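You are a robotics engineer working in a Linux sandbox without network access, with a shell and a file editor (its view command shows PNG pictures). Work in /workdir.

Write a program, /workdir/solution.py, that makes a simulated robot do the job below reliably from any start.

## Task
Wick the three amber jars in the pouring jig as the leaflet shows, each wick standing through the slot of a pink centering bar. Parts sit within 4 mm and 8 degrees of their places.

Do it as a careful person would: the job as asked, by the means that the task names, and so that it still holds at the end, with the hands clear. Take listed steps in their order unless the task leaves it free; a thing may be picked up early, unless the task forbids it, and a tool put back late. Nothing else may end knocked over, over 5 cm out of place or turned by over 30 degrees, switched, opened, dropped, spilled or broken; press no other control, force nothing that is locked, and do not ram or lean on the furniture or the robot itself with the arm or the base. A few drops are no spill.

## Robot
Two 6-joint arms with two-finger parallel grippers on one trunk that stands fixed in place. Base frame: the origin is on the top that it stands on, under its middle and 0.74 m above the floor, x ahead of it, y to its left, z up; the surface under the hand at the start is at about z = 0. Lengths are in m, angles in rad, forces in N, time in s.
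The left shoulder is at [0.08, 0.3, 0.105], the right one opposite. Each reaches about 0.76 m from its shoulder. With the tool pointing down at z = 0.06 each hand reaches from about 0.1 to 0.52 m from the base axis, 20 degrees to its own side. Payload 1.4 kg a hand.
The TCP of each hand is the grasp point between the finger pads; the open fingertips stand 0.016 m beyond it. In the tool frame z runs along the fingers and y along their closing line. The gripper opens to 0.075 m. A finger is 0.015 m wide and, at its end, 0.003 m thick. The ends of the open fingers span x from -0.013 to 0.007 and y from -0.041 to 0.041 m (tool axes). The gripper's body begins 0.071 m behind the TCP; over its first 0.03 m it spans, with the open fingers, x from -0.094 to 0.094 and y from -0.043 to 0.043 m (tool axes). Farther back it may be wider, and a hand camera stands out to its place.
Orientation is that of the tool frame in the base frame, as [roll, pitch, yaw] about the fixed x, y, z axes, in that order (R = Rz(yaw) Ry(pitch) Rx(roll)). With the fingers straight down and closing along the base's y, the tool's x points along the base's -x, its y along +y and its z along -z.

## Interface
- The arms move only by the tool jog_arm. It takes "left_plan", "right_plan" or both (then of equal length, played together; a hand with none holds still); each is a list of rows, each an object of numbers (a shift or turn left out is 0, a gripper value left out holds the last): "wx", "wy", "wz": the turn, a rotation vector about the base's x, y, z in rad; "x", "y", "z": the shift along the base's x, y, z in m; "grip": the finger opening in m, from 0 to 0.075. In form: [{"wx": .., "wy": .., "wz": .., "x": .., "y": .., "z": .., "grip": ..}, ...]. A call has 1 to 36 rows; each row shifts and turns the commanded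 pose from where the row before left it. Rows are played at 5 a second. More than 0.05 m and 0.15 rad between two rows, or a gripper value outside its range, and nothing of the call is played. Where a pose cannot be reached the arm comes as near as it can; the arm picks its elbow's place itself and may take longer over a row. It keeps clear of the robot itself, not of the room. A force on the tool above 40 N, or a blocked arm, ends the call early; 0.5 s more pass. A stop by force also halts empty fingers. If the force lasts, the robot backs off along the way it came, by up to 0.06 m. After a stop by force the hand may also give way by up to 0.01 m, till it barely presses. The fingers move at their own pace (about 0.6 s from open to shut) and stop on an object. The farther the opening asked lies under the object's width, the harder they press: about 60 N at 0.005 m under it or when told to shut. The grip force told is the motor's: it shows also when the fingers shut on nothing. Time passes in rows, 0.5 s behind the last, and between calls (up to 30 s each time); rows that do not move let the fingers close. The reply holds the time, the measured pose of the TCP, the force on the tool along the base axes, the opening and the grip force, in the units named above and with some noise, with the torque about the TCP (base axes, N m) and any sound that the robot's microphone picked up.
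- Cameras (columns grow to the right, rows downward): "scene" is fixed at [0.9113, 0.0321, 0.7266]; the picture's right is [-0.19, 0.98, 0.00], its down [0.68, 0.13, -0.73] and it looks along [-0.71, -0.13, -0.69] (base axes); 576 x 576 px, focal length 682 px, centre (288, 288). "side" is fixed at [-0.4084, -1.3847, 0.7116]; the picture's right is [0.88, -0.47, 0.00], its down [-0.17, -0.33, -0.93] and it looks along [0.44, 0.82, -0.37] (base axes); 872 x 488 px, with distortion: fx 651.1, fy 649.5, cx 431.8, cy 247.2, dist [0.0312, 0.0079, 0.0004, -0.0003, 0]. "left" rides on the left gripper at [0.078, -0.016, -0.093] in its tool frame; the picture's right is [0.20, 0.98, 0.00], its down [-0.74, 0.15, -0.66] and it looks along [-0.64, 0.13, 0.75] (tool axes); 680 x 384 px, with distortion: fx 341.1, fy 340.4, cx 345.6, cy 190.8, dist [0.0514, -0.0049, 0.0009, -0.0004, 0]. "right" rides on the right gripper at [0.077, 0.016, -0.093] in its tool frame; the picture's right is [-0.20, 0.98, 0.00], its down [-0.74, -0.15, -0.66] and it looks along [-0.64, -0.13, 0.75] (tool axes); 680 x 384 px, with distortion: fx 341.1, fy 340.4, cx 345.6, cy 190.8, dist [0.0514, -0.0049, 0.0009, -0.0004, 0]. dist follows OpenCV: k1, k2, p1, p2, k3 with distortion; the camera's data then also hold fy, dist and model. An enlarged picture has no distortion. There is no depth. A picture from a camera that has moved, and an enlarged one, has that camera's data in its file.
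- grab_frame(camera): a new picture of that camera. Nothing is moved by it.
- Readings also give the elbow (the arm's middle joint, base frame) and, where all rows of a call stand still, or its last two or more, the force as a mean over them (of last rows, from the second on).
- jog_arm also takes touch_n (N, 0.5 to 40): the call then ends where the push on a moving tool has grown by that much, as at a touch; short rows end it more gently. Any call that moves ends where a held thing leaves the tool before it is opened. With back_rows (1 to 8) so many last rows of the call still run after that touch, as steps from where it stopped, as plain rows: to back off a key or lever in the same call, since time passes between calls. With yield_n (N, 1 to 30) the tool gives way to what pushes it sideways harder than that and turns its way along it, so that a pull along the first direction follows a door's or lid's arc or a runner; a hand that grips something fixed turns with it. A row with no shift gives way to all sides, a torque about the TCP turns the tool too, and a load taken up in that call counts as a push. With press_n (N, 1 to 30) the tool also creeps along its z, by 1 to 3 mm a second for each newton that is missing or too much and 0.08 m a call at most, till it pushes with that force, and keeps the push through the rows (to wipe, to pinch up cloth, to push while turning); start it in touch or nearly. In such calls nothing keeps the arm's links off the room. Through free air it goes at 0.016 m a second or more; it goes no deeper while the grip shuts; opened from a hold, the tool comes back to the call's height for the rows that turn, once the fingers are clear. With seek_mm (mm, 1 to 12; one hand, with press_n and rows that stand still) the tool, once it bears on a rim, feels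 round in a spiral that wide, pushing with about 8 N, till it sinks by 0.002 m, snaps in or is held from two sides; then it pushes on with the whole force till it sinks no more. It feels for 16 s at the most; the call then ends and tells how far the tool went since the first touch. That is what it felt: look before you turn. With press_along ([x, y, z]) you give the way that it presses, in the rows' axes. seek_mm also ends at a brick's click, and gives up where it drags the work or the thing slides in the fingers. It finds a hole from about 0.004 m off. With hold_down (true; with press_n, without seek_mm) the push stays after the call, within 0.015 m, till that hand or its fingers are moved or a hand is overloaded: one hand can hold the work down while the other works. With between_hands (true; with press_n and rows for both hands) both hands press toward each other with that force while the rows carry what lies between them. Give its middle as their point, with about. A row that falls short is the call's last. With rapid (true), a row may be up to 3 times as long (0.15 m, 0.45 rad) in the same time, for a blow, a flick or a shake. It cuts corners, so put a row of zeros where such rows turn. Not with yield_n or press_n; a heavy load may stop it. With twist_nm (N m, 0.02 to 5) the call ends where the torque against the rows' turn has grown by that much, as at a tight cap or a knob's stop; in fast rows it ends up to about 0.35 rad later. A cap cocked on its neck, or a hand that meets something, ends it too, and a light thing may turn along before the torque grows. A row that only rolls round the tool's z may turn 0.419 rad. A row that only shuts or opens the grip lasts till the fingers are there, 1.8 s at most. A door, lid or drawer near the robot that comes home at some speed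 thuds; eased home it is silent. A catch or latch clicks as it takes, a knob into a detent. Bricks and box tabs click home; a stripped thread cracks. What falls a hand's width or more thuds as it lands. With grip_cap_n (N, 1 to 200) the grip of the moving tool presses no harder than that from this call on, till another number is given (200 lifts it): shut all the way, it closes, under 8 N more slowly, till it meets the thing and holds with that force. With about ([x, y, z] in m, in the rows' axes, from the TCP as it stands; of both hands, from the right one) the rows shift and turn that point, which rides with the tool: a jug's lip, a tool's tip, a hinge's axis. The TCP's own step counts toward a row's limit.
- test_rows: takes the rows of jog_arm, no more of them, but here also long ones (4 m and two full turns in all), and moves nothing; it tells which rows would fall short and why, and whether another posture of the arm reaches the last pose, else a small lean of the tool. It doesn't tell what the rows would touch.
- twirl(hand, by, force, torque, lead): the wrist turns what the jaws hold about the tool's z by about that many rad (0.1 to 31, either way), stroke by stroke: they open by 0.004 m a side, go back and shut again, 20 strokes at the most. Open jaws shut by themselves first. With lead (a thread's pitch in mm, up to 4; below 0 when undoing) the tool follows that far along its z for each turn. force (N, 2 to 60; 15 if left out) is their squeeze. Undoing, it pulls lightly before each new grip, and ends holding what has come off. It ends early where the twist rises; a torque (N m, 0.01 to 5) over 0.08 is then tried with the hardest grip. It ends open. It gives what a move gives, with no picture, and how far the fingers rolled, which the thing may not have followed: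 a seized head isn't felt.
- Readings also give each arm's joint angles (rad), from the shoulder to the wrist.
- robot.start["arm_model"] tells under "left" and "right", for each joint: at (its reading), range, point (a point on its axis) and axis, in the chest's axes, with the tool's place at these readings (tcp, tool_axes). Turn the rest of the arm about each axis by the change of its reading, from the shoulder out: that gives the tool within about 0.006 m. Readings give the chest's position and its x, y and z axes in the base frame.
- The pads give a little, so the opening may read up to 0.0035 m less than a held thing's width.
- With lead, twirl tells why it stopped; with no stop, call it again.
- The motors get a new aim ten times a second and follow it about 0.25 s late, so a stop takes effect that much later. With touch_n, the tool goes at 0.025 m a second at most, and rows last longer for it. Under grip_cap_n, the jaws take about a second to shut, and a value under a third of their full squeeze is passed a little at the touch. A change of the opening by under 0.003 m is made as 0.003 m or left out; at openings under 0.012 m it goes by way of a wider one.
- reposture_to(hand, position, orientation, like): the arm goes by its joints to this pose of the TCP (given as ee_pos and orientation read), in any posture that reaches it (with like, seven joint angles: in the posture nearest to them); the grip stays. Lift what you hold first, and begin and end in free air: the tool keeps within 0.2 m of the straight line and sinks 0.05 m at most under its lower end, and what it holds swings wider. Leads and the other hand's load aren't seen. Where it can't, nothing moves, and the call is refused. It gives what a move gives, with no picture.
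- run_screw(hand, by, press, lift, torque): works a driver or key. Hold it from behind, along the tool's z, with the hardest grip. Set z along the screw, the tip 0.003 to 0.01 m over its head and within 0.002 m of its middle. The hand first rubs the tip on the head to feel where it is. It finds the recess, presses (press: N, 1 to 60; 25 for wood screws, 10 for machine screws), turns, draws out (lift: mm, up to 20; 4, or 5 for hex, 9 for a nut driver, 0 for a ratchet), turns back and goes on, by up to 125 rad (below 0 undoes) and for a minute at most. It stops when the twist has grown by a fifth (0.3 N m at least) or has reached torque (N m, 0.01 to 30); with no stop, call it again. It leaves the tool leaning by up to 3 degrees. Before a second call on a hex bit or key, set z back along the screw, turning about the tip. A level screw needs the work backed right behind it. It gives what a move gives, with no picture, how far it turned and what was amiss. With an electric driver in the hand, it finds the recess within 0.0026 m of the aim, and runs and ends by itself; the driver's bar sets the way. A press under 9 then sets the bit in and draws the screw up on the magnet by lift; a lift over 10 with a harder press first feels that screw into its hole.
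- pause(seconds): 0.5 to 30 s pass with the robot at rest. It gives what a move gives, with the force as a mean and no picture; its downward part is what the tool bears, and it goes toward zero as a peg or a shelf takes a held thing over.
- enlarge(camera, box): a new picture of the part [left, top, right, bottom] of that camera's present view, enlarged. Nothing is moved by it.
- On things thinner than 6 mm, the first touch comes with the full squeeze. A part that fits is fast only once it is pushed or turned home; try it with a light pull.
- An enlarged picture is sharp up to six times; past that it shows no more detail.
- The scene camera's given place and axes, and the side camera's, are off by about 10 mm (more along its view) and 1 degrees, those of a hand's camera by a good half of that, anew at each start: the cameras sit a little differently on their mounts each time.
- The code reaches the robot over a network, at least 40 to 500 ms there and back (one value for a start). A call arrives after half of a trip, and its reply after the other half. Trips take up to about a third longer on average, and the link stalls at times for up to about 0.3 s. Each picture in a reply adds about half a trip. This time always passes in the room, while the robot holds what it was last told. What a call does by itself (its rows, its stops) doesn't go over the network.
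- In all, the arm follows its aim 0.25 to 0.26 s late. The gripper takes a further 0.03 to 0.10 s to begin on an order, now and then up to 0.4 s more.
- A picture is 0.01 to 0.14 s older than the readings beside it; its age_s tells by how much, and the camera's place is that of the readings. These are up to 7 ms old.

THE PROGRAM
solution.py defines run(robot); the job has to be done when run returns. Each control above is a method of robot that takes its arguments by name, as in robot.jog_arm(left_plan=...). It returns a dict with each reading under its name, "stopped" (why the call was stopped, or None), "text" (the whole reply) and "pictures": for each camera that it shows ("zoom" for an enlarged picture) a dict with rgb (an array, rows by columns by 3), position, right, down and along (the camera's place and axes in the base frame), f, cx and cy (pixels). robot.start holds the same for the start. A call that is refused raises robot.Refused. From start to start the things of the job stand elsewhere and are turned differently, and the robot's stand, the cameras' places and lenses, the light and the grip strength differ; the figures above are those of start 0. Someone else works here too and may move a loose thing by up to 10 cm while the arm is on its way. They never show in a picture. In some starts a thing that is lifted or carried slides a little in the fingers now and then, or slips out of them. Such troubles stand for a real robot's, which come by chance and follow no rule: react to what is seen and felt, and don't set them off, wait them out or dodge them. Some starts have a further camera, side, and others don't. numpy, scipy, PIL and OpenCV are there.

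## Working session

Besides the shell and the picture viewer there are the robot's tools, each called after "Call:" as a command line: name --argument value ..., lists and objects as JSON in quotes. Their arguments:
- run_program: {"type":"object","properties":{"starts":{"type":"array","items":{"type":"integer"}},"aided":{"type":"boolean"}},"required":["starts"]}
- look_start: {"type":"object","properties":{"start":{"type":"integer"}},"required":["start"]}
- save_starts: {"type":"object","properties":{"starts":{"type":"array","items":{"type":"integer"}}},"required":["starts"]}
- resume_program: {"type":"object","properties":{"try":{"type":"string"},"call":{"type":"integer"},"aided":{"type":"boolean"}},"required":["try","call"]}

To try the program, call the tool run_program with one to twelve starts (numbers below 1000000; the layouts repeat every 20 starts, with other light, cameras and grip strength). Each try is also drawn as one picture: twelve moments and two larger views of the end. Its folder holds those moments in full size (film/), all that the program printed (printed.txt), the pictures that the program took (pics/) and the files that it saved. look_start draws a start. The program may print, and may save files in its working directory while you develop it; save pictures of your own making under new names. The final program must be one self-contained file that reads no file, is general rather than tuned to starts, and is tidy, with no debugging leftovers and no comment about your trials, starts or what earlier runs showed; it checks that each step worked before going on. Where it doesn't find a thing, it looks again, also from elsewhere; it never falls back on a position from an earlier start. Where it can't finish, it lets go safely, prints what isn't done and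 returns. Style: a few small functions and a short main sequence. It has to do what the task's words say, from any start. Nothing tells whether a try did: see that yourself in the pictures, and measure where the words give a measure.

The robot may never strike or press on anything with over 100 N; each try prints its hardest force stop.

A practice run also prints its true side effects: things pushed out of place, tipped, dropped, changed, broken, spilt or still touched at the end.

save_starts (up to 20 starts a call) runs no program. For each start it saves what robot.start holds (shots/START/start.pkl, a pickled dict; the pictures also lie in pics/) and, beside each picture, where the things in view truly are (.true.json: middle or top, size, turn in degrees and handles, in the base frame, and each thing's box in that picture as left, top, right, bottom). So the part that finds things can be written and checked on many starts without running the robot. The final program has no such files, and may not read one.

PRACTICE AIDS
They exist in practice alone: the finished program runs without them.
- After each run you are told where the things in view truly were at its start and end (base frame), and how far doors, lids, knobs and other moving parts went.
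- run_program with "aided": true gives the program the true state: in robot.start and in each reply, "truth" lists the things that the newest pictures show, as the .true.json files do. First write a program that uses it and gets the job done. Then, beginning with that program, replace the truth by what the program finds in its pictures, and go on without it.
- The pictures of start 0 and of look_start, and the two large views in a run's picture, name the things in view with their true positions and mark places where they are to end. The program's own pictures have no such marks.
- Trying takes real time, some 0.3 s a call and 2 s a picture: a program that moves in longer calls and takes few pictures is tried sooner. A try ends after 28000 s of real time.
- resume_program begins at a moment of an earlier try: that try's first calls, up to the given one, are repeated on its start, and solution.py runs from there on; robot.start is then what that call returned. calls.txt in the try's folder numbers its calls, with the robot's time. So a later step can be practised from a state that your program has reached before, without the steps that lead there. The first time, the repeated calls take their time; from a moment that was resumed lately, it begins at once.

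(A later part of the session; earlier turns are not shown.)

View /workdir/view/scenes0.png

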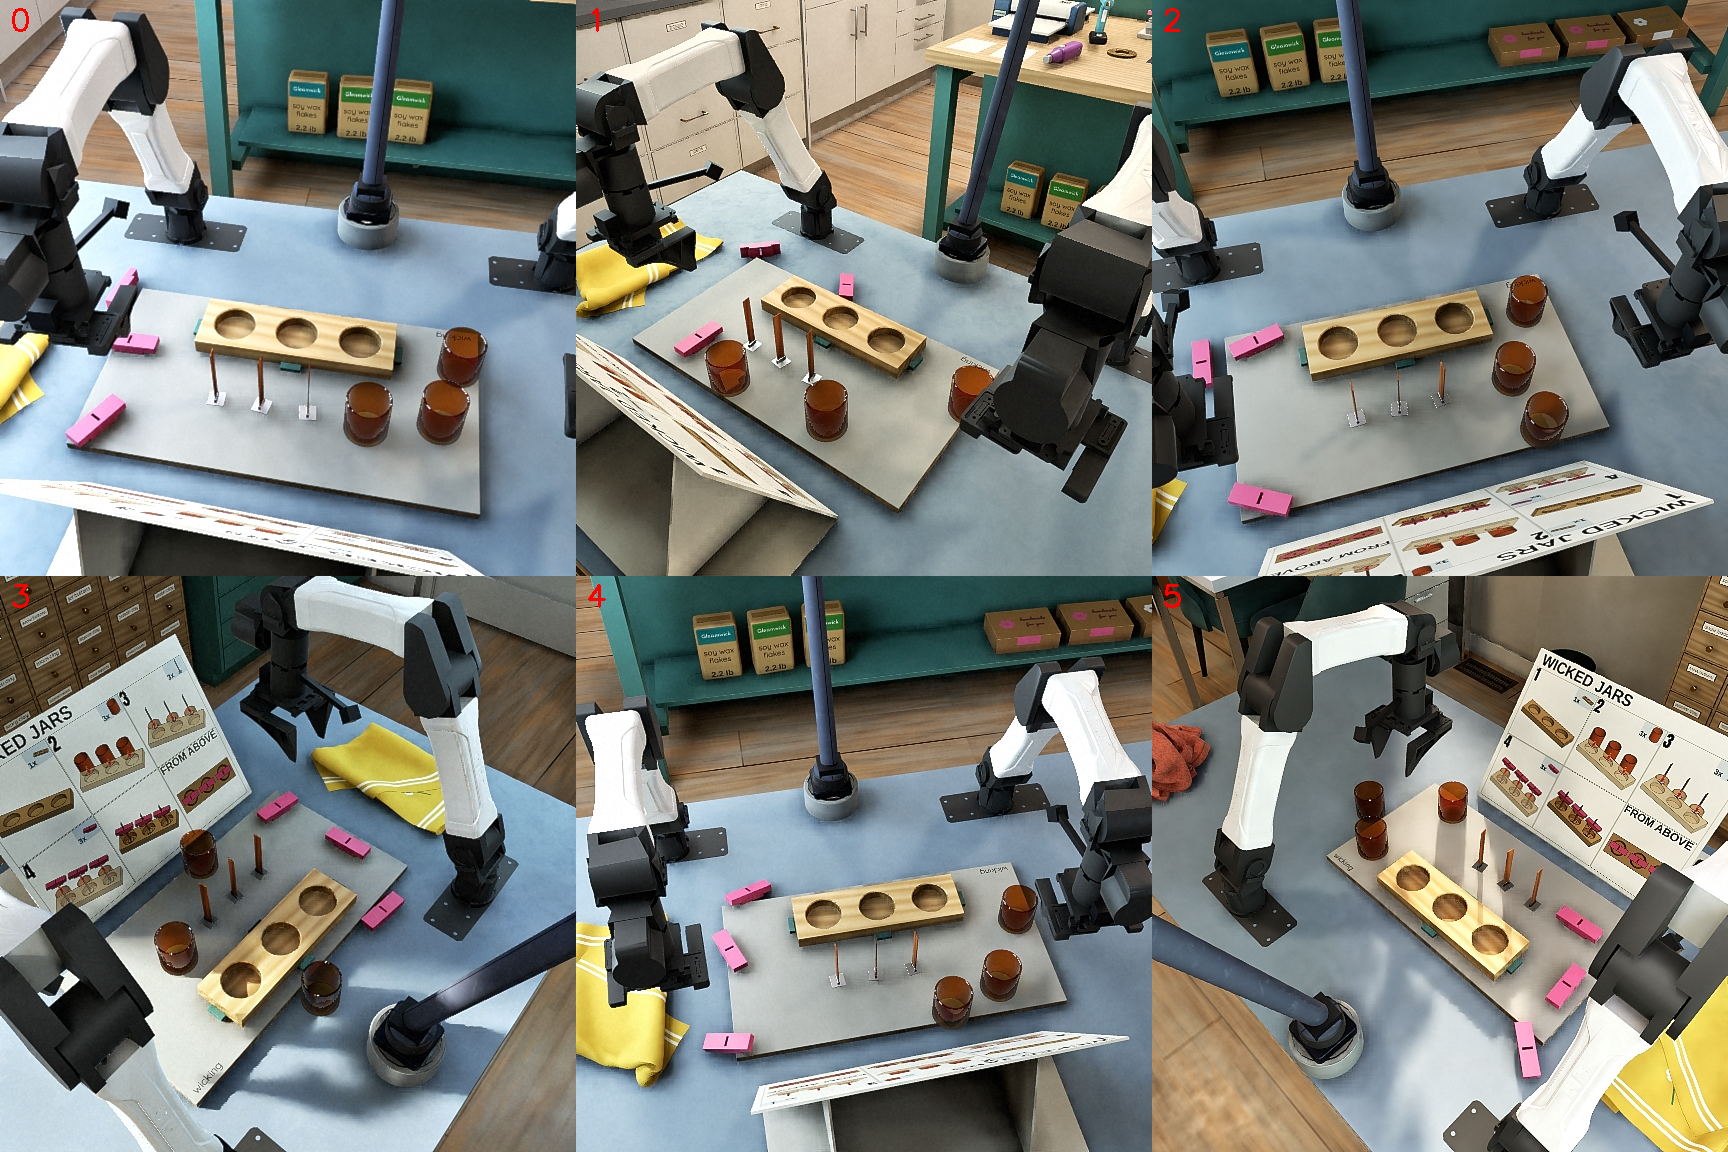

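View /workdir/view/scenes6.png

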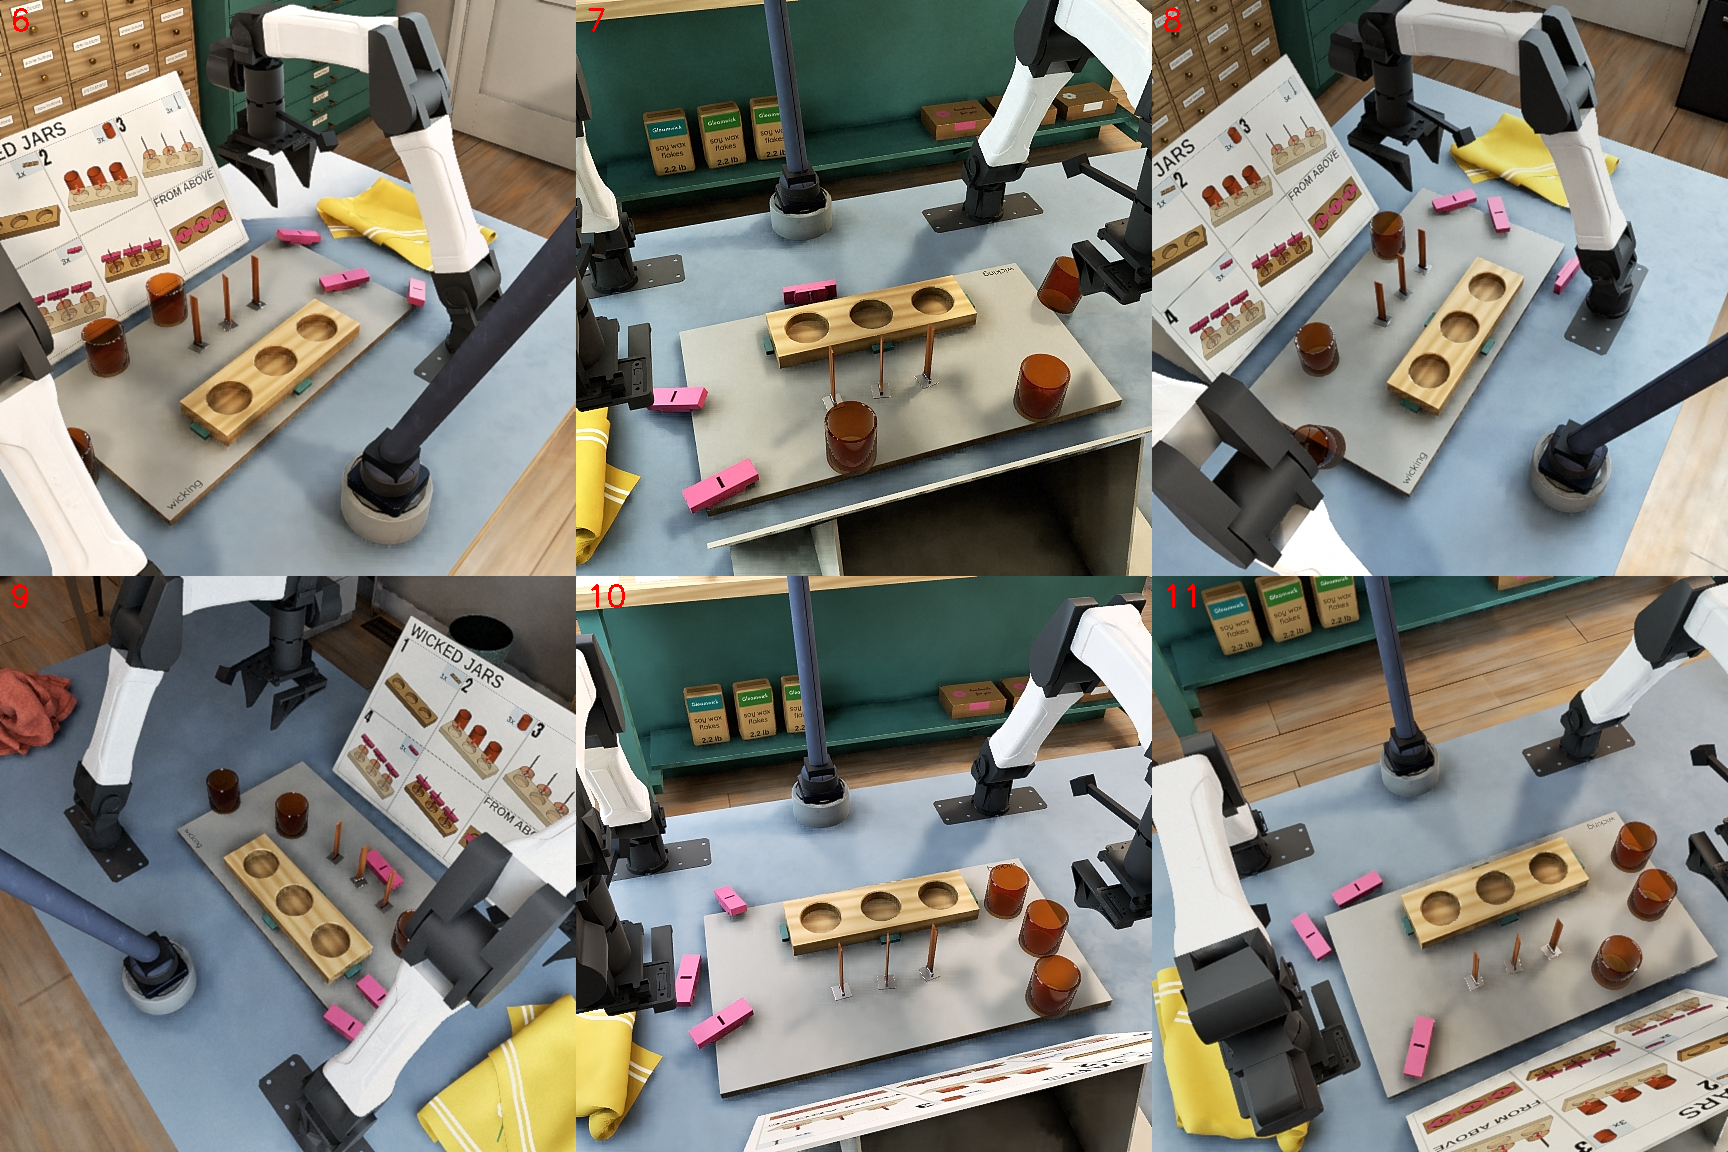

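View /workdir/view/scenes12.png

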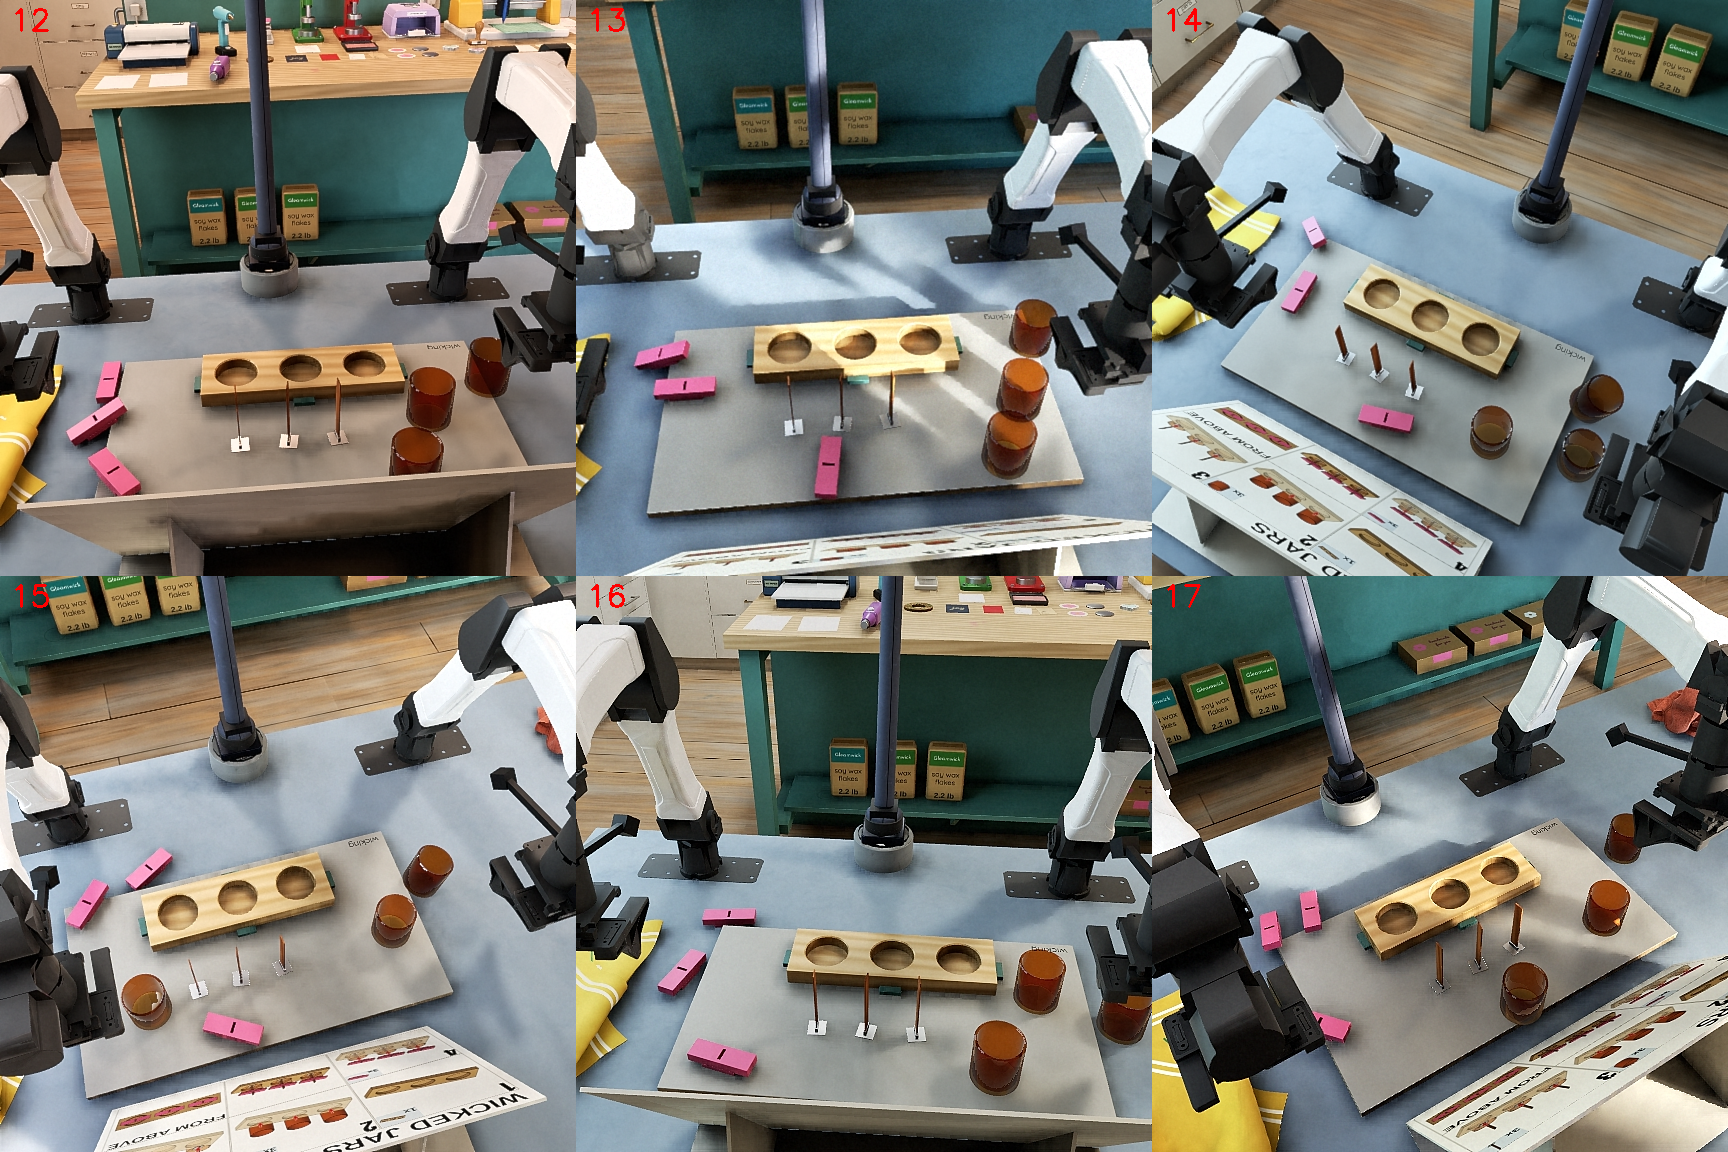

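```bash
cd /workdir; python3 -c "
import json,glob
for i in range(20):
    T={}
    for f in glob.glob(f'shots/{i}/pics/*.true.json'):
        for t in json.load(open(f))['things']:
            T[(t['name'],tuple(t['centre']))]=t
    print('--',i)
    for n in ['wicking board','pouring jig','leaflet','wooden wick','amber jar','centering bar']:
        print('  ',n[:8],' | '.join('%.3f %.3f %.3f y%d t%d'%(*t['centre'],t['yaw'],t['tilt']) for k,t in sorted(T.items()) if k[0]==n))
    print('   others',[(k[0],k[1]) for k in T if k[0] not in ['wicking board','pouring jig','leaflet','wooden wick','amber jar','centering bar']], set(tuple(t['size']) for t in T.values() if 'size' in t and t['name'] in ('wooden wick','amber jar','centering bar','pouring jig')) if i<3 or i>17 else '')
"
```

```text
-- 0
   wicking  0.355 -0.070 0.010 y-90 t0
   pouring  0.280 -0.070 0.023 y-90 t0
   leaflet 0.636 -0.065 0.133 y-91 t0
   wooden w 0.395 -0.155 0.058 y-87 t0 | 0.395 -0.095 0.058 y-100 t0 | 0.395 -0.035 0.058 y-82 t0
   amber ja 0.291 0.152 0.042 y-158 t0 | 0.385 0.130 0.042 y-90 t0 | 0.405 0.040 0.042 y-90 t0
   centerin 0.224 -0.346 0.012 y-9 t90 | 0.331 -0.295 0.020 y-88 t0 | 0.462 -0.291 0.020 y-27 t0
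   others [('yellow tea towel', (0.363, -0.492, 0.008)), ('orange t-shirt', (0.131, 0.628, 0.032))] {(0.076, 0.024, 0.016), (0.27, 0.084, 0.022), (0.022, 0.022, 0.092), (0.056, 0.056, 0.06)}
-- 1
   wicking  0.355 -0.070 0.010 y-90 t0
   pouring  0.280 -0.070 0.023 y-90 t0
   leaflet 0.630 -0.086 0.133 y-92 t0
   wooden w 0.395 -0.155 0.058 y-87 t0 | 0.395 -0.095 0.058 y-100 t0 | 0.395 -0.035 0.058 y-82 t0
   amber ja 0.313 0.177 0.042 y3 t0 | 0.449 0.036 0.042 y-156 t0 | 0.471 -0.124 0.042 y-139 t0
   centerin 0.190 -0.126 0.011 y-145 t8 | 0.193 -0.331 0.012 y-43 t90 | 0.440 -0.224 0.020 y-2 t0
   others [('yellow tea towel', (0.363, -0.492, 0.008)), ('orange t-shirt', (0.131, 0.628, 0.032))] {(0.076, 0.024, 0.016), (0.27, 0.084, 0.022), (0.022, 0.022, 0.092), (0.056, 0.056, 0.06)}
-- 2
   wicking  0.355 -0.020 0.010 y-90 t0
   pouring  0.280 -0.020 0.023 y-90 t0
   leaflet 0.628 -0.031 0.133 y-89 t0
   wooden w 0.395 -0.105 0.058 y-87 t0 | 0.395 -0.045 0.058 y-100 t0 | 0.395 0.015 0.058 y-82 t0
   amber ja 0.285 0.180 0.042 y-90 t0 | 0.391 0.121 0.042 y41 t0 | 0.476 0.134 0.042 y-1 t0
   centerin 0.242 -0.223 0.020 y106 t0 | 0.252 -0.304 0.008 y0 t0 | 0.478 -0.242 0.020 y62 t0
   others [('yellow tea towel', (0.363, -0.442, 0.008))] {(0.076, 0.024, 0.016), (0.27, 0.084, 0.022), (0.022, 0.022, 0.092), (0.056, 0.056, 0.06)}
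-- 3
   wicking  0.305 -0.020 0.010 y-90 t0
   pouring  0.230 -0.020 0.023 y-90 t0
   leaflet 0.580 -0.034 0.133 y-91 t0
   wooden w 0.345 -0.105 0.058 y-87 t0 | 0.345 -0.045 0.058 y-100 t0 | 0.345 0.015 0.058 y-82 t0
   amber ja 0.135 0.008 0.030 y134 t0 | 0.332 0.092 0.042 y72 t0 | 0.428 -0.056 0.042 y-100 t0
   centerin 0.147 -0.169 0.008 y83 t0 | 0.266 -0.240 0.020 y-179 t0 | 0.409 -0.230 0.020 y-99 t0
   others [('yellow tea towel', (0.313, -0.442, 0.008))] 
-- 4
   wicking  0.355 0.030 0.010 y-90 t0
   pouring  0.280 0.030 0.023 y-90 t0
   leaflet 0.634 0.020 0.133 y-89 t0
   wooden w 0.395 -0.055 0.058 y-87 t0 | 0.395 0.005 0.058 y-100 t0 | 0.395 0.065 0.058 y-82 t0
   amber ja 0.338 0.248 0.042 y26 t0 | 0.452 0.184 0.042 y-140 t0 | 0.483 0.101 0.042 y-95 t0
   centerin 0.201 -0.173 0.015 y-65 t22 | 0.314 -0.213 0.020 y-158 t0 | 0.472 -0.227 0.018 y68 t22
   others [('yellow tea towel', (0.363, -0.392, 0.008))] 
-- 5
   wicking  0.355 0.030 0.010 y-90 t0
   pouring  0.280 0.030 0.023 y-90 t0
   leaflet 0.630 -0.008 0.133 y-91 t0
   wooden w 0.395 -0.055 0.058 y-87 t0 | 0.395 0.005 0.058 y-100 t0 | 0.395 0.065 0.058 y-82 t0
   amber ja 0.285 0.230 0.042 y-90 t0 | 0.352 0.315 0.030 y85 t0 | 0.455 0.192 0.042 y55 t0
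   centerin 0.191 -0.209 0.011 y50 t8 | 0.306 -0.190 0.020 y-176 t0 | 0.412 -0.138 0.020 y93 t0
   others [('yellow tea towel', (0.363, -0.392, 0.008))] 
-- 6
   wicking  0.305 -0.070 0.010 y-90 t0
   pouring  0.230 -0.070 0.023 y-90 t0
   leaflet 0.575 -0.070 0.133 y-90 t0
   wooden w 0.345 -0.155 0.058 y-87 t0 | 0.345 -0.095 0.058 y-100 t0 | 0.345 -0.035 0.058 y-82 t0
   amber ja 0.299 0.211 0.030 y106 t0 | 0.412 0.070 0.042 y21 t0 | 0.426 -0.052 0.042 y-9 t0
   centerin 0.176 -0.335 0.015 y-60 t19 | 0.275 -0.282 0.020 y-119 t0 | 0.409 -0.330 0.017 y66 t21
   others [('yellow tea towel', (0.313, -0.492, 0.008))] 
-- 7
   wicking  0.355 0.030 0.010 y-90 t0
   pouring  0.280 0.030 0.023 y-90 t0
   leaflet 0.632 0.006 0.133 y-91 t0
   wooden w 0.395 -0.055 0.058 y-87 t0 | 0.395 0.005 0.058 y-100 t0 | 0.395 0.065 0.058 y-82 t0
   amber ja 0.309 0.304 0.036 y78 t17 | 0.472 0.176 0.042 y-180 t0 | 0.474 -0.056 0.042 y-143 t0
   centerin 0.191 -0.033 0.012 y-94 t90 | 0.338 -0.234 0.016 y60 t19 | 0.476 -0.200 0.020 y105 t0
   others [('yellow tea towel', (0.363, -0.392, 0.008))] 
-- 8
   wicking  0.305 -0.120 0.010 y-90 t0
   pouring  0.230 -0.120 0.023 y-90 t0
   leaflet 0.584 -0.081 0.133 y-90 t0
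   wooden w 0.345 -0.205 0.058 y-87 t0 | 0.345 -0.145 0.058 y-100 t0 | 0.345 -0.085 0.058 y-82 t0
   amber ja 0.295 0.144 0.039 y82 t28 | 0.384 0.023 0.042 y-34 t0 | 0.417 -0.215 0.042 y-26 t0
   centerin 0.137 -0.312 0.012 y85 t90 | 0.290 -0.367 0.020 y-50 t0 | 0.373 -0.359 0.020 y52 t0
   others [('yellow tea towel', (0.313, -0.542, 0.008)), ('orange t-shirt', (0.081, 0.578, 0.032))] 
-- 9
   wicking  0.305 -0.020 0.010 y-90 t0
   pouring  0.230 -0.020 0.023 y-90 t0
   leaflet 0.581 -0.026 0.133 y-89 t0
   wooden w 0.345 -0.105 0.058 y-87 t0 | 0.345 -0.045 0.058 y-100 t0 | 0.345 0.015 0.058 y-82 t0
   amber ja 0.266 0.229 0.042 y-90 t0 | 0.327 -0.180 0.042 y103 t0 | 0.327 0.112 0.042 y-120 t0
   centerin 0.169 -0.225 0.020 y105 t0 | 0.230 -0.220 0.020 y-87 t0 | 0.386 -0.056 0.020 y-95 t0
   others [('yellow tea towel', (0.313, -0.442, 0.008))] 
-- 10
   wicking  0.355 0.030 0.010 y-90 t0
   pouring  0.280 0.030 0.023 y-90 t0
   leaflet 0.626 0.027 0.133 y-91 t0
   wooden w 0.395 -0.055 0.058 y-87 t0 | 0.395 0.005 0.058 y-100 t0 | 0.395 0.065 0.058 y-82 t0
   amber ja 0.307 0.211 0.042 y89 t0 | 0.385 0.230 0.042 y-90 t0 | 0.475 0.197 0.042 y164 t0
   centerin 0.200 -0.179 0.015 y-162 t18 | 0.324 -0.249 0.008 y166 t0 | 0.409 -0.209 0.020 y115 t0
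   others [('yellow tea towel', (0.363, -0.392, 0.008))] 
-- 11
   wicking  0.355 0.030 0.010 y-90 t0
   pouring  0.280 0.030 0.023 y-90 t0
   leaflet 0.616 0.005 0.133 y-89 t0
   wooden w 0.395 -0.055 0.058 y-87 t0 | 0.395 0.005 0.058 y-100 t0 | 0.395 0.065 0.058 y-82 t0
   amber ja 0.303 0.250 0.042 y-48 t0 | 0.385 0.230 0.042 y-90 t0 | 0.456 0.128 0.042 y23 t0
   centerin 0.189 -0.159 0.008 y-79 t0 | 0.239 -0.247 0.008 y14 t0 | 0.453 -0.160 0.020 y146 t0
   others [('yellow tea towel', (0.363, -0.392, 0.008))] 
-- 12
   wicking  0.355 0.030 0.010 y-90 t0
   pouring  0.280 0.030 0.023 y-90 t0
   leaflet 0.625 0.030 0.133 y-90 t0
   wooden w 0.395 -0.055 0.058 y-87 t0 | 0.395 0.005 0.058 y-100 t0 | 0.395 0.065 0.058 y-82 t0
   amber ja 0.316 0.278 0.042 y72 t0 | 0.370 0.185 0.042 y-177 t0 | 0.472 0.141 0.042 y-144 t0
   centerin 0.255 -0.237 0.008 y-179 t0 | 0.340 -0.237 0.015 y-60 t18 | 0.435 -0.200 0.020 y39 t0
   others [('yellow tea towel', (0.363, -0.392, 0.008))] 
-- 13
   wicking  0.355 0.030 0.010 y-90 t0
   pouring  0.280 0.030 0.023 y-90 t0
   leaflet 0.633 0.035 0.133 y-89 t0
   wooden w 0.395 -0.055 0.058 y-87 t0 | 0.395 0.005 0.058 y-100 t0 | 0.395 0.065 0.058 y-82 t0
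   amber ja 0.283 0.272 0.042 y-66 t0 | 0.385 0.230 0.042 y-90 t0 | 0.462 0.194 0.042 y-14 t0
   centerin 0.267 -0.229 0.017 y84 t22 | 0.329 -0.192 0.020 y90 t0 | 0.460 -0.015 0.020 y-9 t0
   others [('yellow tea towel', (0.363, -0.392, 0.008))] 
-- 14
   wicking  0.355 -0.070 0.010 y-90 t0
   pouring  0.280 -0.070 0.023 y-90 t0
   leaflet 0.624 -0.052 0.133 y-90 t0
   wooden w 0.395 -0.155 0.058 y-87 t0 | 0.395 -0.095 0.058 y-100 t0 | 0.395 -0.035 0.058 y-82 t0
   amber ja 0.293 0.206 0.036 y11 t16 | 0.378 0.216 0.030 y42 t0 | 0.410 0.096 0.042 y28 t0
   centerin 0.218 -0.334 0.015 y52 t19 | 0.334 -0.283 0.020 y-174 t0 | 0.454 -0.047 0.020 y105 t0
   others [('yellow tea towel', (0.363, -0.492, 0.008)), ('orange t-shirt', (0.131, 0.628, 0.032))] 
-- 15
   wicking  0.355 -0.070 0.010 y-90 t0
   pouring  0.280 -0.070 0.023 y-90 t0
   leaflet 0.618 -0.084 0.133 y-92 t0
   wooden w 0.395 -0.155 0.058 y-87 t0 | 0.395 -0.095 0.058 y-100 t0 | 0.395 -0.035 0.058 y-82 t0
   amber ja 0.319 0.211 0.035 y107 t14 | 0.385 0.130 0.042 y-90 t0 | 0.405 -0.222 0.042 y-90 t0
   centerin 0.182 -0.187 0.008 y124 t0 | 0.224 -0.283 0.020 y-39 t0 | 0.464 -0.122 0.020 y-121 t0
   others [('yellow tea towel', (0.363, -0.492, 0.008)), ('orange t-shirt', (0.131, 0.628, 0.032))] 
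-- 16
   wicking  0.355 0.030 0.010 y-90 t0
   pouring  0.280 0.030 0.023 y-90 t0
   leaflet 0.618 0.049 0.133 y-89 t0
   wooden w 0.395 -0.055 0.058 y-87 t0 | 0.395 0.005 0.058 y-100 t0 | 0.395 0.065 0.058 y-82 t0
   amber ja 0.323 0.215 0.042 y95 t0 | 0.351 0.316 0.030 y-93 t0 | 0.446 0.154 0.042 y150 t0
   centerin 0.194 -0.216 0.008 y-83 t0 | 0.313 -0.249 0.008 y-17 t0 | 0.456 -0.155 0.020 y77 t0
   others [('yellow tea towel', (0.363, -0.392, 0.008))] 
-- 17
   wicking  0.355 0.030 0.010 y-90 t0
   pouring  0.280 0.030 0.023 y-90 t0
   leaflet 0.625 0.030 0.133 y-90 t0
   wooden w 0.395 -0.055 0.058 y-87 t0 | 0.395 0.005 0.058 y-100 t0 | 0.395 0.065 0.058 y-82 t0
   amber ja 0.326 0.328 0.030 y-133 t0 | 0.424 0.200 0.042 y-13 t0 | 0.476 0.020 0.042 y62 t0
   centerin 0.190 -0.155 0.011 y164 t8 | 0.196 -0.218 0.015 y167 t17 | 0.372 -0.217 0.020 y42 t0
   others [('yellow tea towel', (0.363, -0.392, 0.008))] 
-- 18
   wicking  0.355 -0.070 0.010 y-90 t0
   pouring  0.280 -0.070 0.023 y-90 t0
   leaflet 0.623 -0.094 0.133 y-88 t0
   wooden w 0.395 -0.155 0.058 y-87 t0 | 0.395 -0.095 0.058 y-100 t0 | 0.395 -0.035 0.058 y-82 t0
   amber ja 0.285 0.130 0.042 y-90 t0 | 0.366 0.052 0.042 y178 t0 | 0.450 0.099 0.042 y167 t0
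   centerin 0.185 -0.159 0.008 y-63 t0 | 0.340 -0.271 0.020 y119 t0 | 0.448 -0.062 0.020 y79 t0
   others [('yellow tea towel', (0.363, -0.492, 0.008))] {(0.076, 0.024, 0.016), (0.27, 0.084, 0.022), (0.022, 0.022, 0.092), (0.056, 0.056, 0.06)}
-- 19
   wicking  0.305 0.080 0.010 y-90 t0
   pouring  0.230 0.080 0.023 y-90 t0
   leaflet 0.582 0.077 0.133 y-91 t0
   wooden w 0.345 -0.005 0.058 y-87 t0 | 0.345 0.055 0.058 y-100 t0 | 0.345 0.115 0.058 y-82 t0
   amber ja 0.254 0.346 0.038 y85 t23 | 0.370 -0.132 0.042 y-170 t0 | 0.371 0.207 0.042 y165 t0
   centerin 0.167 -0.191 0.008 y-11 t0 | 0.281 -0.150 0.020 y-77 t0 | 0.424 0.028 0.020 y168 t0
   others [('yellow tea towel', (0.313, -0.342, 0.008))] {(0.076, 0.024, 0.016), (0.27, 0.084, 0.022), (0.022, 0.022, 0.092), (0.056, 0.056, 0.06)}
```

```bash
cd /workdir; cat > solution.py <<'EOF'
import numpy as np, cv2
def proj(p, X):
    d = np.asarray(X) - p['position']
    z = d @ p['along']
    return np.array([p['cx'] + p['f'] * (d @ p['right']) / z, p['cy'] + p['f'] * (d @ p['down']) / z]), z
def run(robot):
    s = robot.start
    print([m for m in dir(robot) if not m.startswith('_')])
    p = s['pictures']['scene']
    for t in s['truth']:
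        print(t)
    for t in s['truth']:
        if t['name'] in ('leaflet', 'centering bar', 'wooden wick', 'pouring jig', 'amber jar'):
            uv, z = proj(p, t['centre'])
            h = max(t['size']) * p['f'] / z * 0.6
            box = [int(max(0, uv[0] - h)), int(max(0, uv[1] - h)), int(min(576, uv[0] + h)), int(min(576, uv[1] + h))]
            try:
                r = robot.enlarge(camera='scene', box=box)
            except robot.Refused as e:
                print('refused', e); continue
            z = r['pictures']['zoom']
            print(t['name'], box, {k: (v.shape if k == 'rgb' else v) for k, v in z.items()})
    print(r['text'])
    print(r.keys())
    r = robot.jog_arm(right_plan=[{'z': 0.02}] * 4)
    print(r['text'])
    print(r.keys(), r['pictures'].keys())
EOF
```

```text
(no output)
```

Call:
run_program --starts '[5,7]' --aided true

```text
start 5: the program ran to its end; ended at 5 s after 12 calls; force stops 0; side effects: none; picture: runs/002_start5/film.png
truly, at the start (base frame, m): amber jar middle [0.285, 0.23, 0.042], turned -90.0 degrees; wooden wick middle [0.395, 0.065, 0.058], turned -82.0 degrees; centering bar middle [0.306, -0.19, 0.02], turned -176.0 degrees; amber jar middle [0.455, 0.192, 0.042], turned 55.0 degrees; wooden wick middle [0.395, 0.005, 0.058], turned -100.0 degrees; centering bar middle [0.191, -0.209, 0.011], turned 50.0 degrees; amber jar middle [0.352, 0.315, 0.03], turned 85.0 degrees; wooden wick middle [0.395, -0.055, 0.058], turned -87.0 degrees; centering bar middle [0.412, -0.138, 0.02], turned 93.0 degrees; yellow tea towel middle [0.363, -0.392, 0.008], its own corners [[0.211, -0.347, 0.001], [0.213, -0.478, 0.001], [0.258, -0.437, 0.006], [0.424, -0.284, 0.001]], 35% lying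 open; wicking board middle [0.355, 0.03, 0.01], turned -90.0 degrees; pouring jig middle [0.28, 0.03, 0.023], turned -90.0 degrees; leaflet middle [0.63, -0.008, 0.133], turned -91.0 degrees
truly, at the end (base frame, m): amber jar middle [0.285, 0.23, 0.042], turned -90.0 degrees; wooden wick middle [0.395, 0.065, 0.058], turned -82.0 degrees; centering bar middle [0.306, -0.19, 0.02], turned -176.0 degrees; amber jar middle [0.455, 0.192, 0.042], turned 55.0 degrees; wooden wick middle [0.395, 0.005, 0.058], turned -100.0 degrees; centering bar middle [0.191, -0.209, 0.011], turned 50.0 degrees; amber jar middle [0.352, 0.315, 0.03], turned 85.0 degrees; wooden wick middle [0.395, -0.055, 0.058], turned -87.0 degrees; centering bar middle [0.412, -0.138, 0.02], turned 93.0 degrees; yellow tea towel middle [0.363, -0.392, 0.008], its own corners [[0.211, -0.347, 0.001], [0.213, -0.478, 0.001], [0.258, -0.437, 0.006], [0.424, -0.284, 0.001]], 35% lying open; wicking board middle [0.355, 0.03, 0.01], turned -90.0 degrees; pouring jig middle [0.28, 0.03, 0.023], turned -90.0 degrees; leaflet middle [0.63, -0.008, 0.133], turned -91.0 degrees
 0.048, 'rgb': (576, 576, 3)}
centering bar [406, 318, 464, 375] {'position': array([-0.1082, -0.3307,  0.7717]), 'right': array([ 0.7108, -0.7034,  0.    ]), 'down': array([-0.541 , -0.5467, -0.6391]), 'along': array([ 0.4495,  0.4543, -0.7691]), 'f': 5624.7, 'cx': -1171.9, 'cy': -293.0, 'age_s': 0.047, 'rgb': (576, 576, 3)}
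pouring jig [201, 231, 402, 432] {'position': array([-0.1082, -0.3307,  0.7717]), 'right': array([ 0.7108, -0.7034,  0.    ]), 'down': array([-0.541 , -0.5467, -0.6391]), 'along': array([ 0.4495,  0.4543, -0.7691]), 'f': 1623.0, 'cx': 249.3, 'cy': 163.3, 'age_s': 0.035, 'rgb': (576, 576, 3)}
leaflet [314, 42, 576, 337] {'position': array([-0.1082, -0.3307,  0.7717]), 'right': array([ 0.7108, -0.7034,  0.    ]), 'down': array([-0.541 , -0.5467, -0.6391]), 'along': array([ 0.4495,  0.4543, -0.7691]), 'f': 1105.9, 'cx': 13.7, 'cy': 480.3, 'age_s': 0.024, 'rgb': (576, 576, 3)}
1.95 times; it has an f, cx and cy of its own
dict_keys(['stopped', 'text', '1.95 times; it has an f, cx and cy of its own', 'truth', 'pictures'])
t: 4.6
left_ee_pos: [0.3999, 0.2972, 0.1168]
left_orientation: [-3.136, 0.009, -3.138]
left_contact_force: [0.1, 0.0, 0.5]
left_torque: [0.0, -0.04, 0.02]
left_finger_gap: 0.0749
left_finger_force: 0.0
left_joint angles: [0.005, 0.429, 0.0, 1.332, 1.372, 1.566, 0.009]
left_elbow: [0.19, 0.2991, 0.345]
right_ee_pos: [0.3969, -0.2983, 0.1547]
right_orientation: [3.14, 0.005, 3.138]
right_contact_force: [-1.9, 0.1, -0.8]
right_torque: [-0.02, -0.03, 0.0]
right_finger_gap: 0.0749
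right_finger_force: 0.0
right_joint angles: [0.003, 0.442, 0.0, 1.164, 1.531, 1.569, 0.007]
right_elbow: [0.1929, -0.3001, 0.344]
right hand out of reach, approached as far as the arm can: row 2 (row 2: joint 4 at its end (1 is at the shoulder); short by 0.016 m and 0.0 rad)
right joints allow a turn about the tool's z of: [2.094, -2.094]
chest position: [0.0002, -0.0001, 0.1051]
chest axes: [[1.0, 0.0, 0.0], [0.0, 1.0, 0.0], [0.0, 0.0, 1.0]]
dict_keys(['stopped', 'text', 't', 'left_ee_pos', 'left_orientation', 'left_contact_force', 'left_torque', 'left_finger_gap', 'left_finger_force', 'left_joint angles', 'left_elbow', 'right_ee_pos', 'right_orientation', 'right_contact_force', 'right_torque', 'right_finger_gap', 'right_finger_force', 'right_joint angles', 'right_elbow', 'right hand out of reach, approached as far as the arm can', "right joints allow a turn about the tool's z of", 'chest position', 'chest axes', 'truth', 'pictures']) dict_keys([])

start 7: the program ran to its end; ended at 3 s after 12 calls; force stops 0; side effects: none; picture: runs/002_start7/film.png
truly, at the start (base frame, m): amber jar middle [0.309, 0.304, 0.036], turned 78.0 degrees; wooden wick middle [0.395, 0.065, 0.058], turned -82.0 degrees; centering bar middle [0.338, -0.234, 0.016], turned 60.0 degrees; amber jar middle [0.474, -0.056, 0.042], turned -143.0 degrees; wooden wick middle [0.395, 0.005, 0.058], turned -100.0 degrees; centering bar middle [0.191, -0.033, 0.012], turned -94.0 degrees; amber jar middle [0.472, 0.176, 0.042], turned -180.0 degrees; wooden wick middle [0.395, -0.055, 0.058], turned -87.0 degrees; centering bar middle [0.476, -0.2, 0.02], turned 105.0 degrees; yellow tea towel middle [0.363, -0.392, 0.008], its own corners [[0.211, -0.347, 0.001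], [0.213, -0.478, 0.001], [0.258, -0.437, 0.006], [0.424, -0.284, 0.001]], 35% lying open; wicking board middle [0.355, 0.03, 0.01], turned -90.0 degrees; pouring jig middle [0.28, 0.03, 0.023], turned -90.0 degrees; leaflet middle [0.632, 0.006, 0.133], turned -91.0 degrees
truly, at the end (base frame, m): amber jar middle [0.309, 0.304, 0.036], turned 78.0 degrees; wooden wick middle [0.395, 0.065, 0.058], turned -82.0 degrees; centering bar middle [0.338, -0.234, 0.016], turned 60.0 degrees; amber jar middle [0.474, -0.056, 0.042], turned -143.0 degrees; wooden wick middle [0.395, 0.005, 0.058], turned -100.0 degrees; centering bar middle [0.191, -0.033, 0.012], turned -94.0 degrees; amber jar middle [0.472, 0.176, 0.042], turned -180.0 degrees; wooden wick middle [0.395, -0.055, 0.058], turned -87.0 degrees; centering bar middle [0.476, -0.2, 0.02], turned 105.0 degrees; yellow tea towel middle [0.363, -0.392, 0.008], its own corners [[0.211, -0.347, 0.001], [0.213, -0.478, 0.001], [0.258, -0.437, 0.006], [0.424, -0.284, 0.001]], 35% lying open; wicking board middle [0.355, 0.03, 0.01], turned -90.0 degrees; pouring jig middle [0.28, 0.03, 0.023], turned -90.0 degrees; leaflet middle [0.632, 0.006, 0.133], turned -91.0 degrees
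.0, 'age_s': 0.028, 'rgb': (576, 576, 3)}
centering bar [103, 457, 187, 542] {'position': array([ 0.9177, -0.1751,  0.6587]), 'right': array([0.2949, 0.9555, 0.    ]), 'down': array([ 0.6076, -0.1876, -0.7718]), 'along': array([-0.7374,  0.2276, -0.6359]), 'f': 4549.1, 'cx': 1257.0, 'cy': -1145.2, 'age_s': 0.024, 'rgb': (576, 576, 3)}
pouring jig [175, 217, 411, 453] {'position': array([ 0.9177, -0.1751,  0.6587]), 'right': array([0.2949, 0.9555, 0.    ]), 'down': array([ 0.6076, -0.1876, -0.7718]), 'along': array([-0.7374,  0.2276, -0.6359]), 'f': 1638.4, 'cx': 275.8, 'cy': 173.3, 'age_s': 0.021, 'rgb': (576, 576, 3)}
leaflet [101, 226, 576, 576] {'position': array([ 0.9177, -0.1751,  0.6587]), 'right': array([0.2949, 0.9555, 0.    ]), 'down': array([ 0.6076, -0.1876, -0.7718]), 'along': array([-0.7374,  0.2276, -0.6359]), 'f': 814.0, 'cx': 226.8, 'cy': 226.8, 'age_s': 0.038, 'rgb': (576, 576, 3)}
1.21 times; it has an f, cx and cy of its own
dict_keys(['stopped', 'text', '1.21 times; it has an f, cx and cy of its own', 'truth', 'pictures'])
t: 2.5
left_ee_pos: [0.3991, 0.2975, 0.1257]
left_orientation: [-3.138, 0.005, -3.136]
left_contact_force: [0.0, 0.2, 0.5]
left_torque: [0.02, 0.02, 0.04]
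left_finger_gap: 0.075
left_finger_force: 0.1
left_joint angles: [0.003, 0.433, 0.0, 1.293, 1.41, 1.567, 0.009]
left_elbow: [0.1909, 0.299, 0.3449]
right_ee_pos: [0.3987, -0.2968, 0.1552]
right_orientation: [3.137, 0.008, 3.138]
right_contact_force: [-2.3, 0.1, -1.4]
right_torque: [-0.02, -0.04, -0.04]
right_finger_gap: 0.075
right_finger_force: 0.1
right_joint angles: [0.005, 0.447, 0.0, 1.154, 1.532, 1.566, 0.009]
right_elbow: [0.1941, -0.2989, 0.3431]
right hand out of reach, approached as far as the arm can: row 2 (row 2: joint 4 at its end (1 is at the shoulder); short by 0.015 m and 0.0 rad)
right joints allow a turn about the tool's z of: [2.094, -2.094]
chest position: [0.0, -0.0, 0.105]
chest axes: [[1.0, 0.0, 0.0], [0.0, 1.0, 0.0], [0.0, 0.0, 1.0]]
dict_keys(['stopped', 'text', 't', 'left_ee_pos', 'left_orientation', 'left_contact_force', 'left_torque', 'left_finger_gap', 'left_finger_force', 'left_joint angles', 'left_elbow', 'right_ee_pos', 'right_orientation', 'right_contact_force', 'right_torque', 'right_finger_gap', 'right_finger_force', 'right_joint angles', 'right_elbow', 'right hand out of reach, approached as far as the arm can', "right joints allow a turn about the tool's z of", 'chest position', 'chest axes', 'truth', 'pictures']) dict_keys([])
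```

```bash
cd /workdir; ls runs/002_start5 runs/002_start5/pics runs/002_start5/film; head -c 600 runs/002_start5/printed.txt; cat runs/002_start5/calls.txt; python3 -c "
import cv2,glob,numpy as np
f=sorted(glob.glob('runs/002_start5/pics/*zoom*.png'))
g=sorted(glob.glob('runs/002_start7/pics/*zoom*.png'))
print(f)
ims=[cv2.imread(x) for x in [f[-1],f[1],f[0],g[5],f[-2],f[8]]]
cv2.imwrite('view/a.png',np.vstack([np.hstack(ims[:3]),np.hstack(ims[3:])]))
"
```

```text
runs/002_start5:
calls.txt
film
film.png
pics
printed.txt
solution.py

runs/002_start5/film:
00_0s.png
01_0s.png
02_0s.png
03_0s.png
04_0s.png
05_0s.png
06_5s.png
07_5s.png
08_5s.png
09_5s.png
10_5s.png
11_5s.png

runs/002_start5/pics:
000_left.json
000_left.png
000_right.json
000_right.png
000_scene.json
000_scene.png
000_side.json
000_side.png
001_zoom.json
001_zoom.png
002_zoom.json
002_zoom.png
003_zoom.json
003_zoom.png
004_zoom.json
004_zoom.png
005_zoom.json
005_zoom.png
006_zoom.json
006_zoom.png
007_zoom.json
007_zoom.png
008_zoom.json
008_zoom.png
009_zoom.json
009_zoom.png
010_zoom.json
010_zoom.png
011_zoom.json
011_zoom.png
['Refused', 'start']
{'name': 'amber jar', 'centre': [0.285, 0.23, 0.042], 'size': [0.056, 0.056, 0.06], 'yaw': -90.0, 'tilt': 0, 'foot_top_z': [0.012, 0.072]}
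{'name': 'wooden wick', 'centre': [0.395, 0.065, 0.058], 'size': [0.022, 0.022, 0.092], 'yaw': -82.0, 'tilt': 0, 'foot_top_z': [0.012, 0.104]}
{'name': 'centering bar', 'centre': [0.306, -0.19, 0.02], 'size': [0.076, 0.024, 0.016], 'yaw': -176.0, 'tilt': 0, 'foot_top_z': [0.012, 0.028]}
{'name': 'amber jar', 'centre': [0.455, 0.192, 0.042], 'size': [0.056, 0.056, 0.06], 'yaw': 55.0, 'tilt': 0, 'foot_top_z': [0.012, 0.072]}
{'name': 'woo1 0.2 s enlarge
2 0.5 s enlarge
3 0.8 s enlarge
4 1.1 s enlarge
5 1.4 s enlarge
6 1.8 s enlarge
7 2.1 s enlarge
8 2.4 s enlarge
9 2.7 s enlarge
10 3.1 s enlarge
11 3.4 s enlarge
12 4.6 s jog_arm
['runs/002_start5/pics/001_zoom.png', 'runs/002_start5/pics/002_zoom.png', 'runs/002_start5/pics/003_zoom.png', 'runs/002_start5/pics/004_zoom.png', 'runs/002_start5/pics/005_zoom.png', 'runs/002_start5/pics/006_zoom.png', 'runs/002_start5/pics/007_zoom.png', 'runs/002_start5/pics/008_zoom.png', 'runs/002_start5/pics/009_zoom.png', 'runs/002_start5/pics/010_zoom.png', 'runs/002_start5/pics/011_zoom.png']
```

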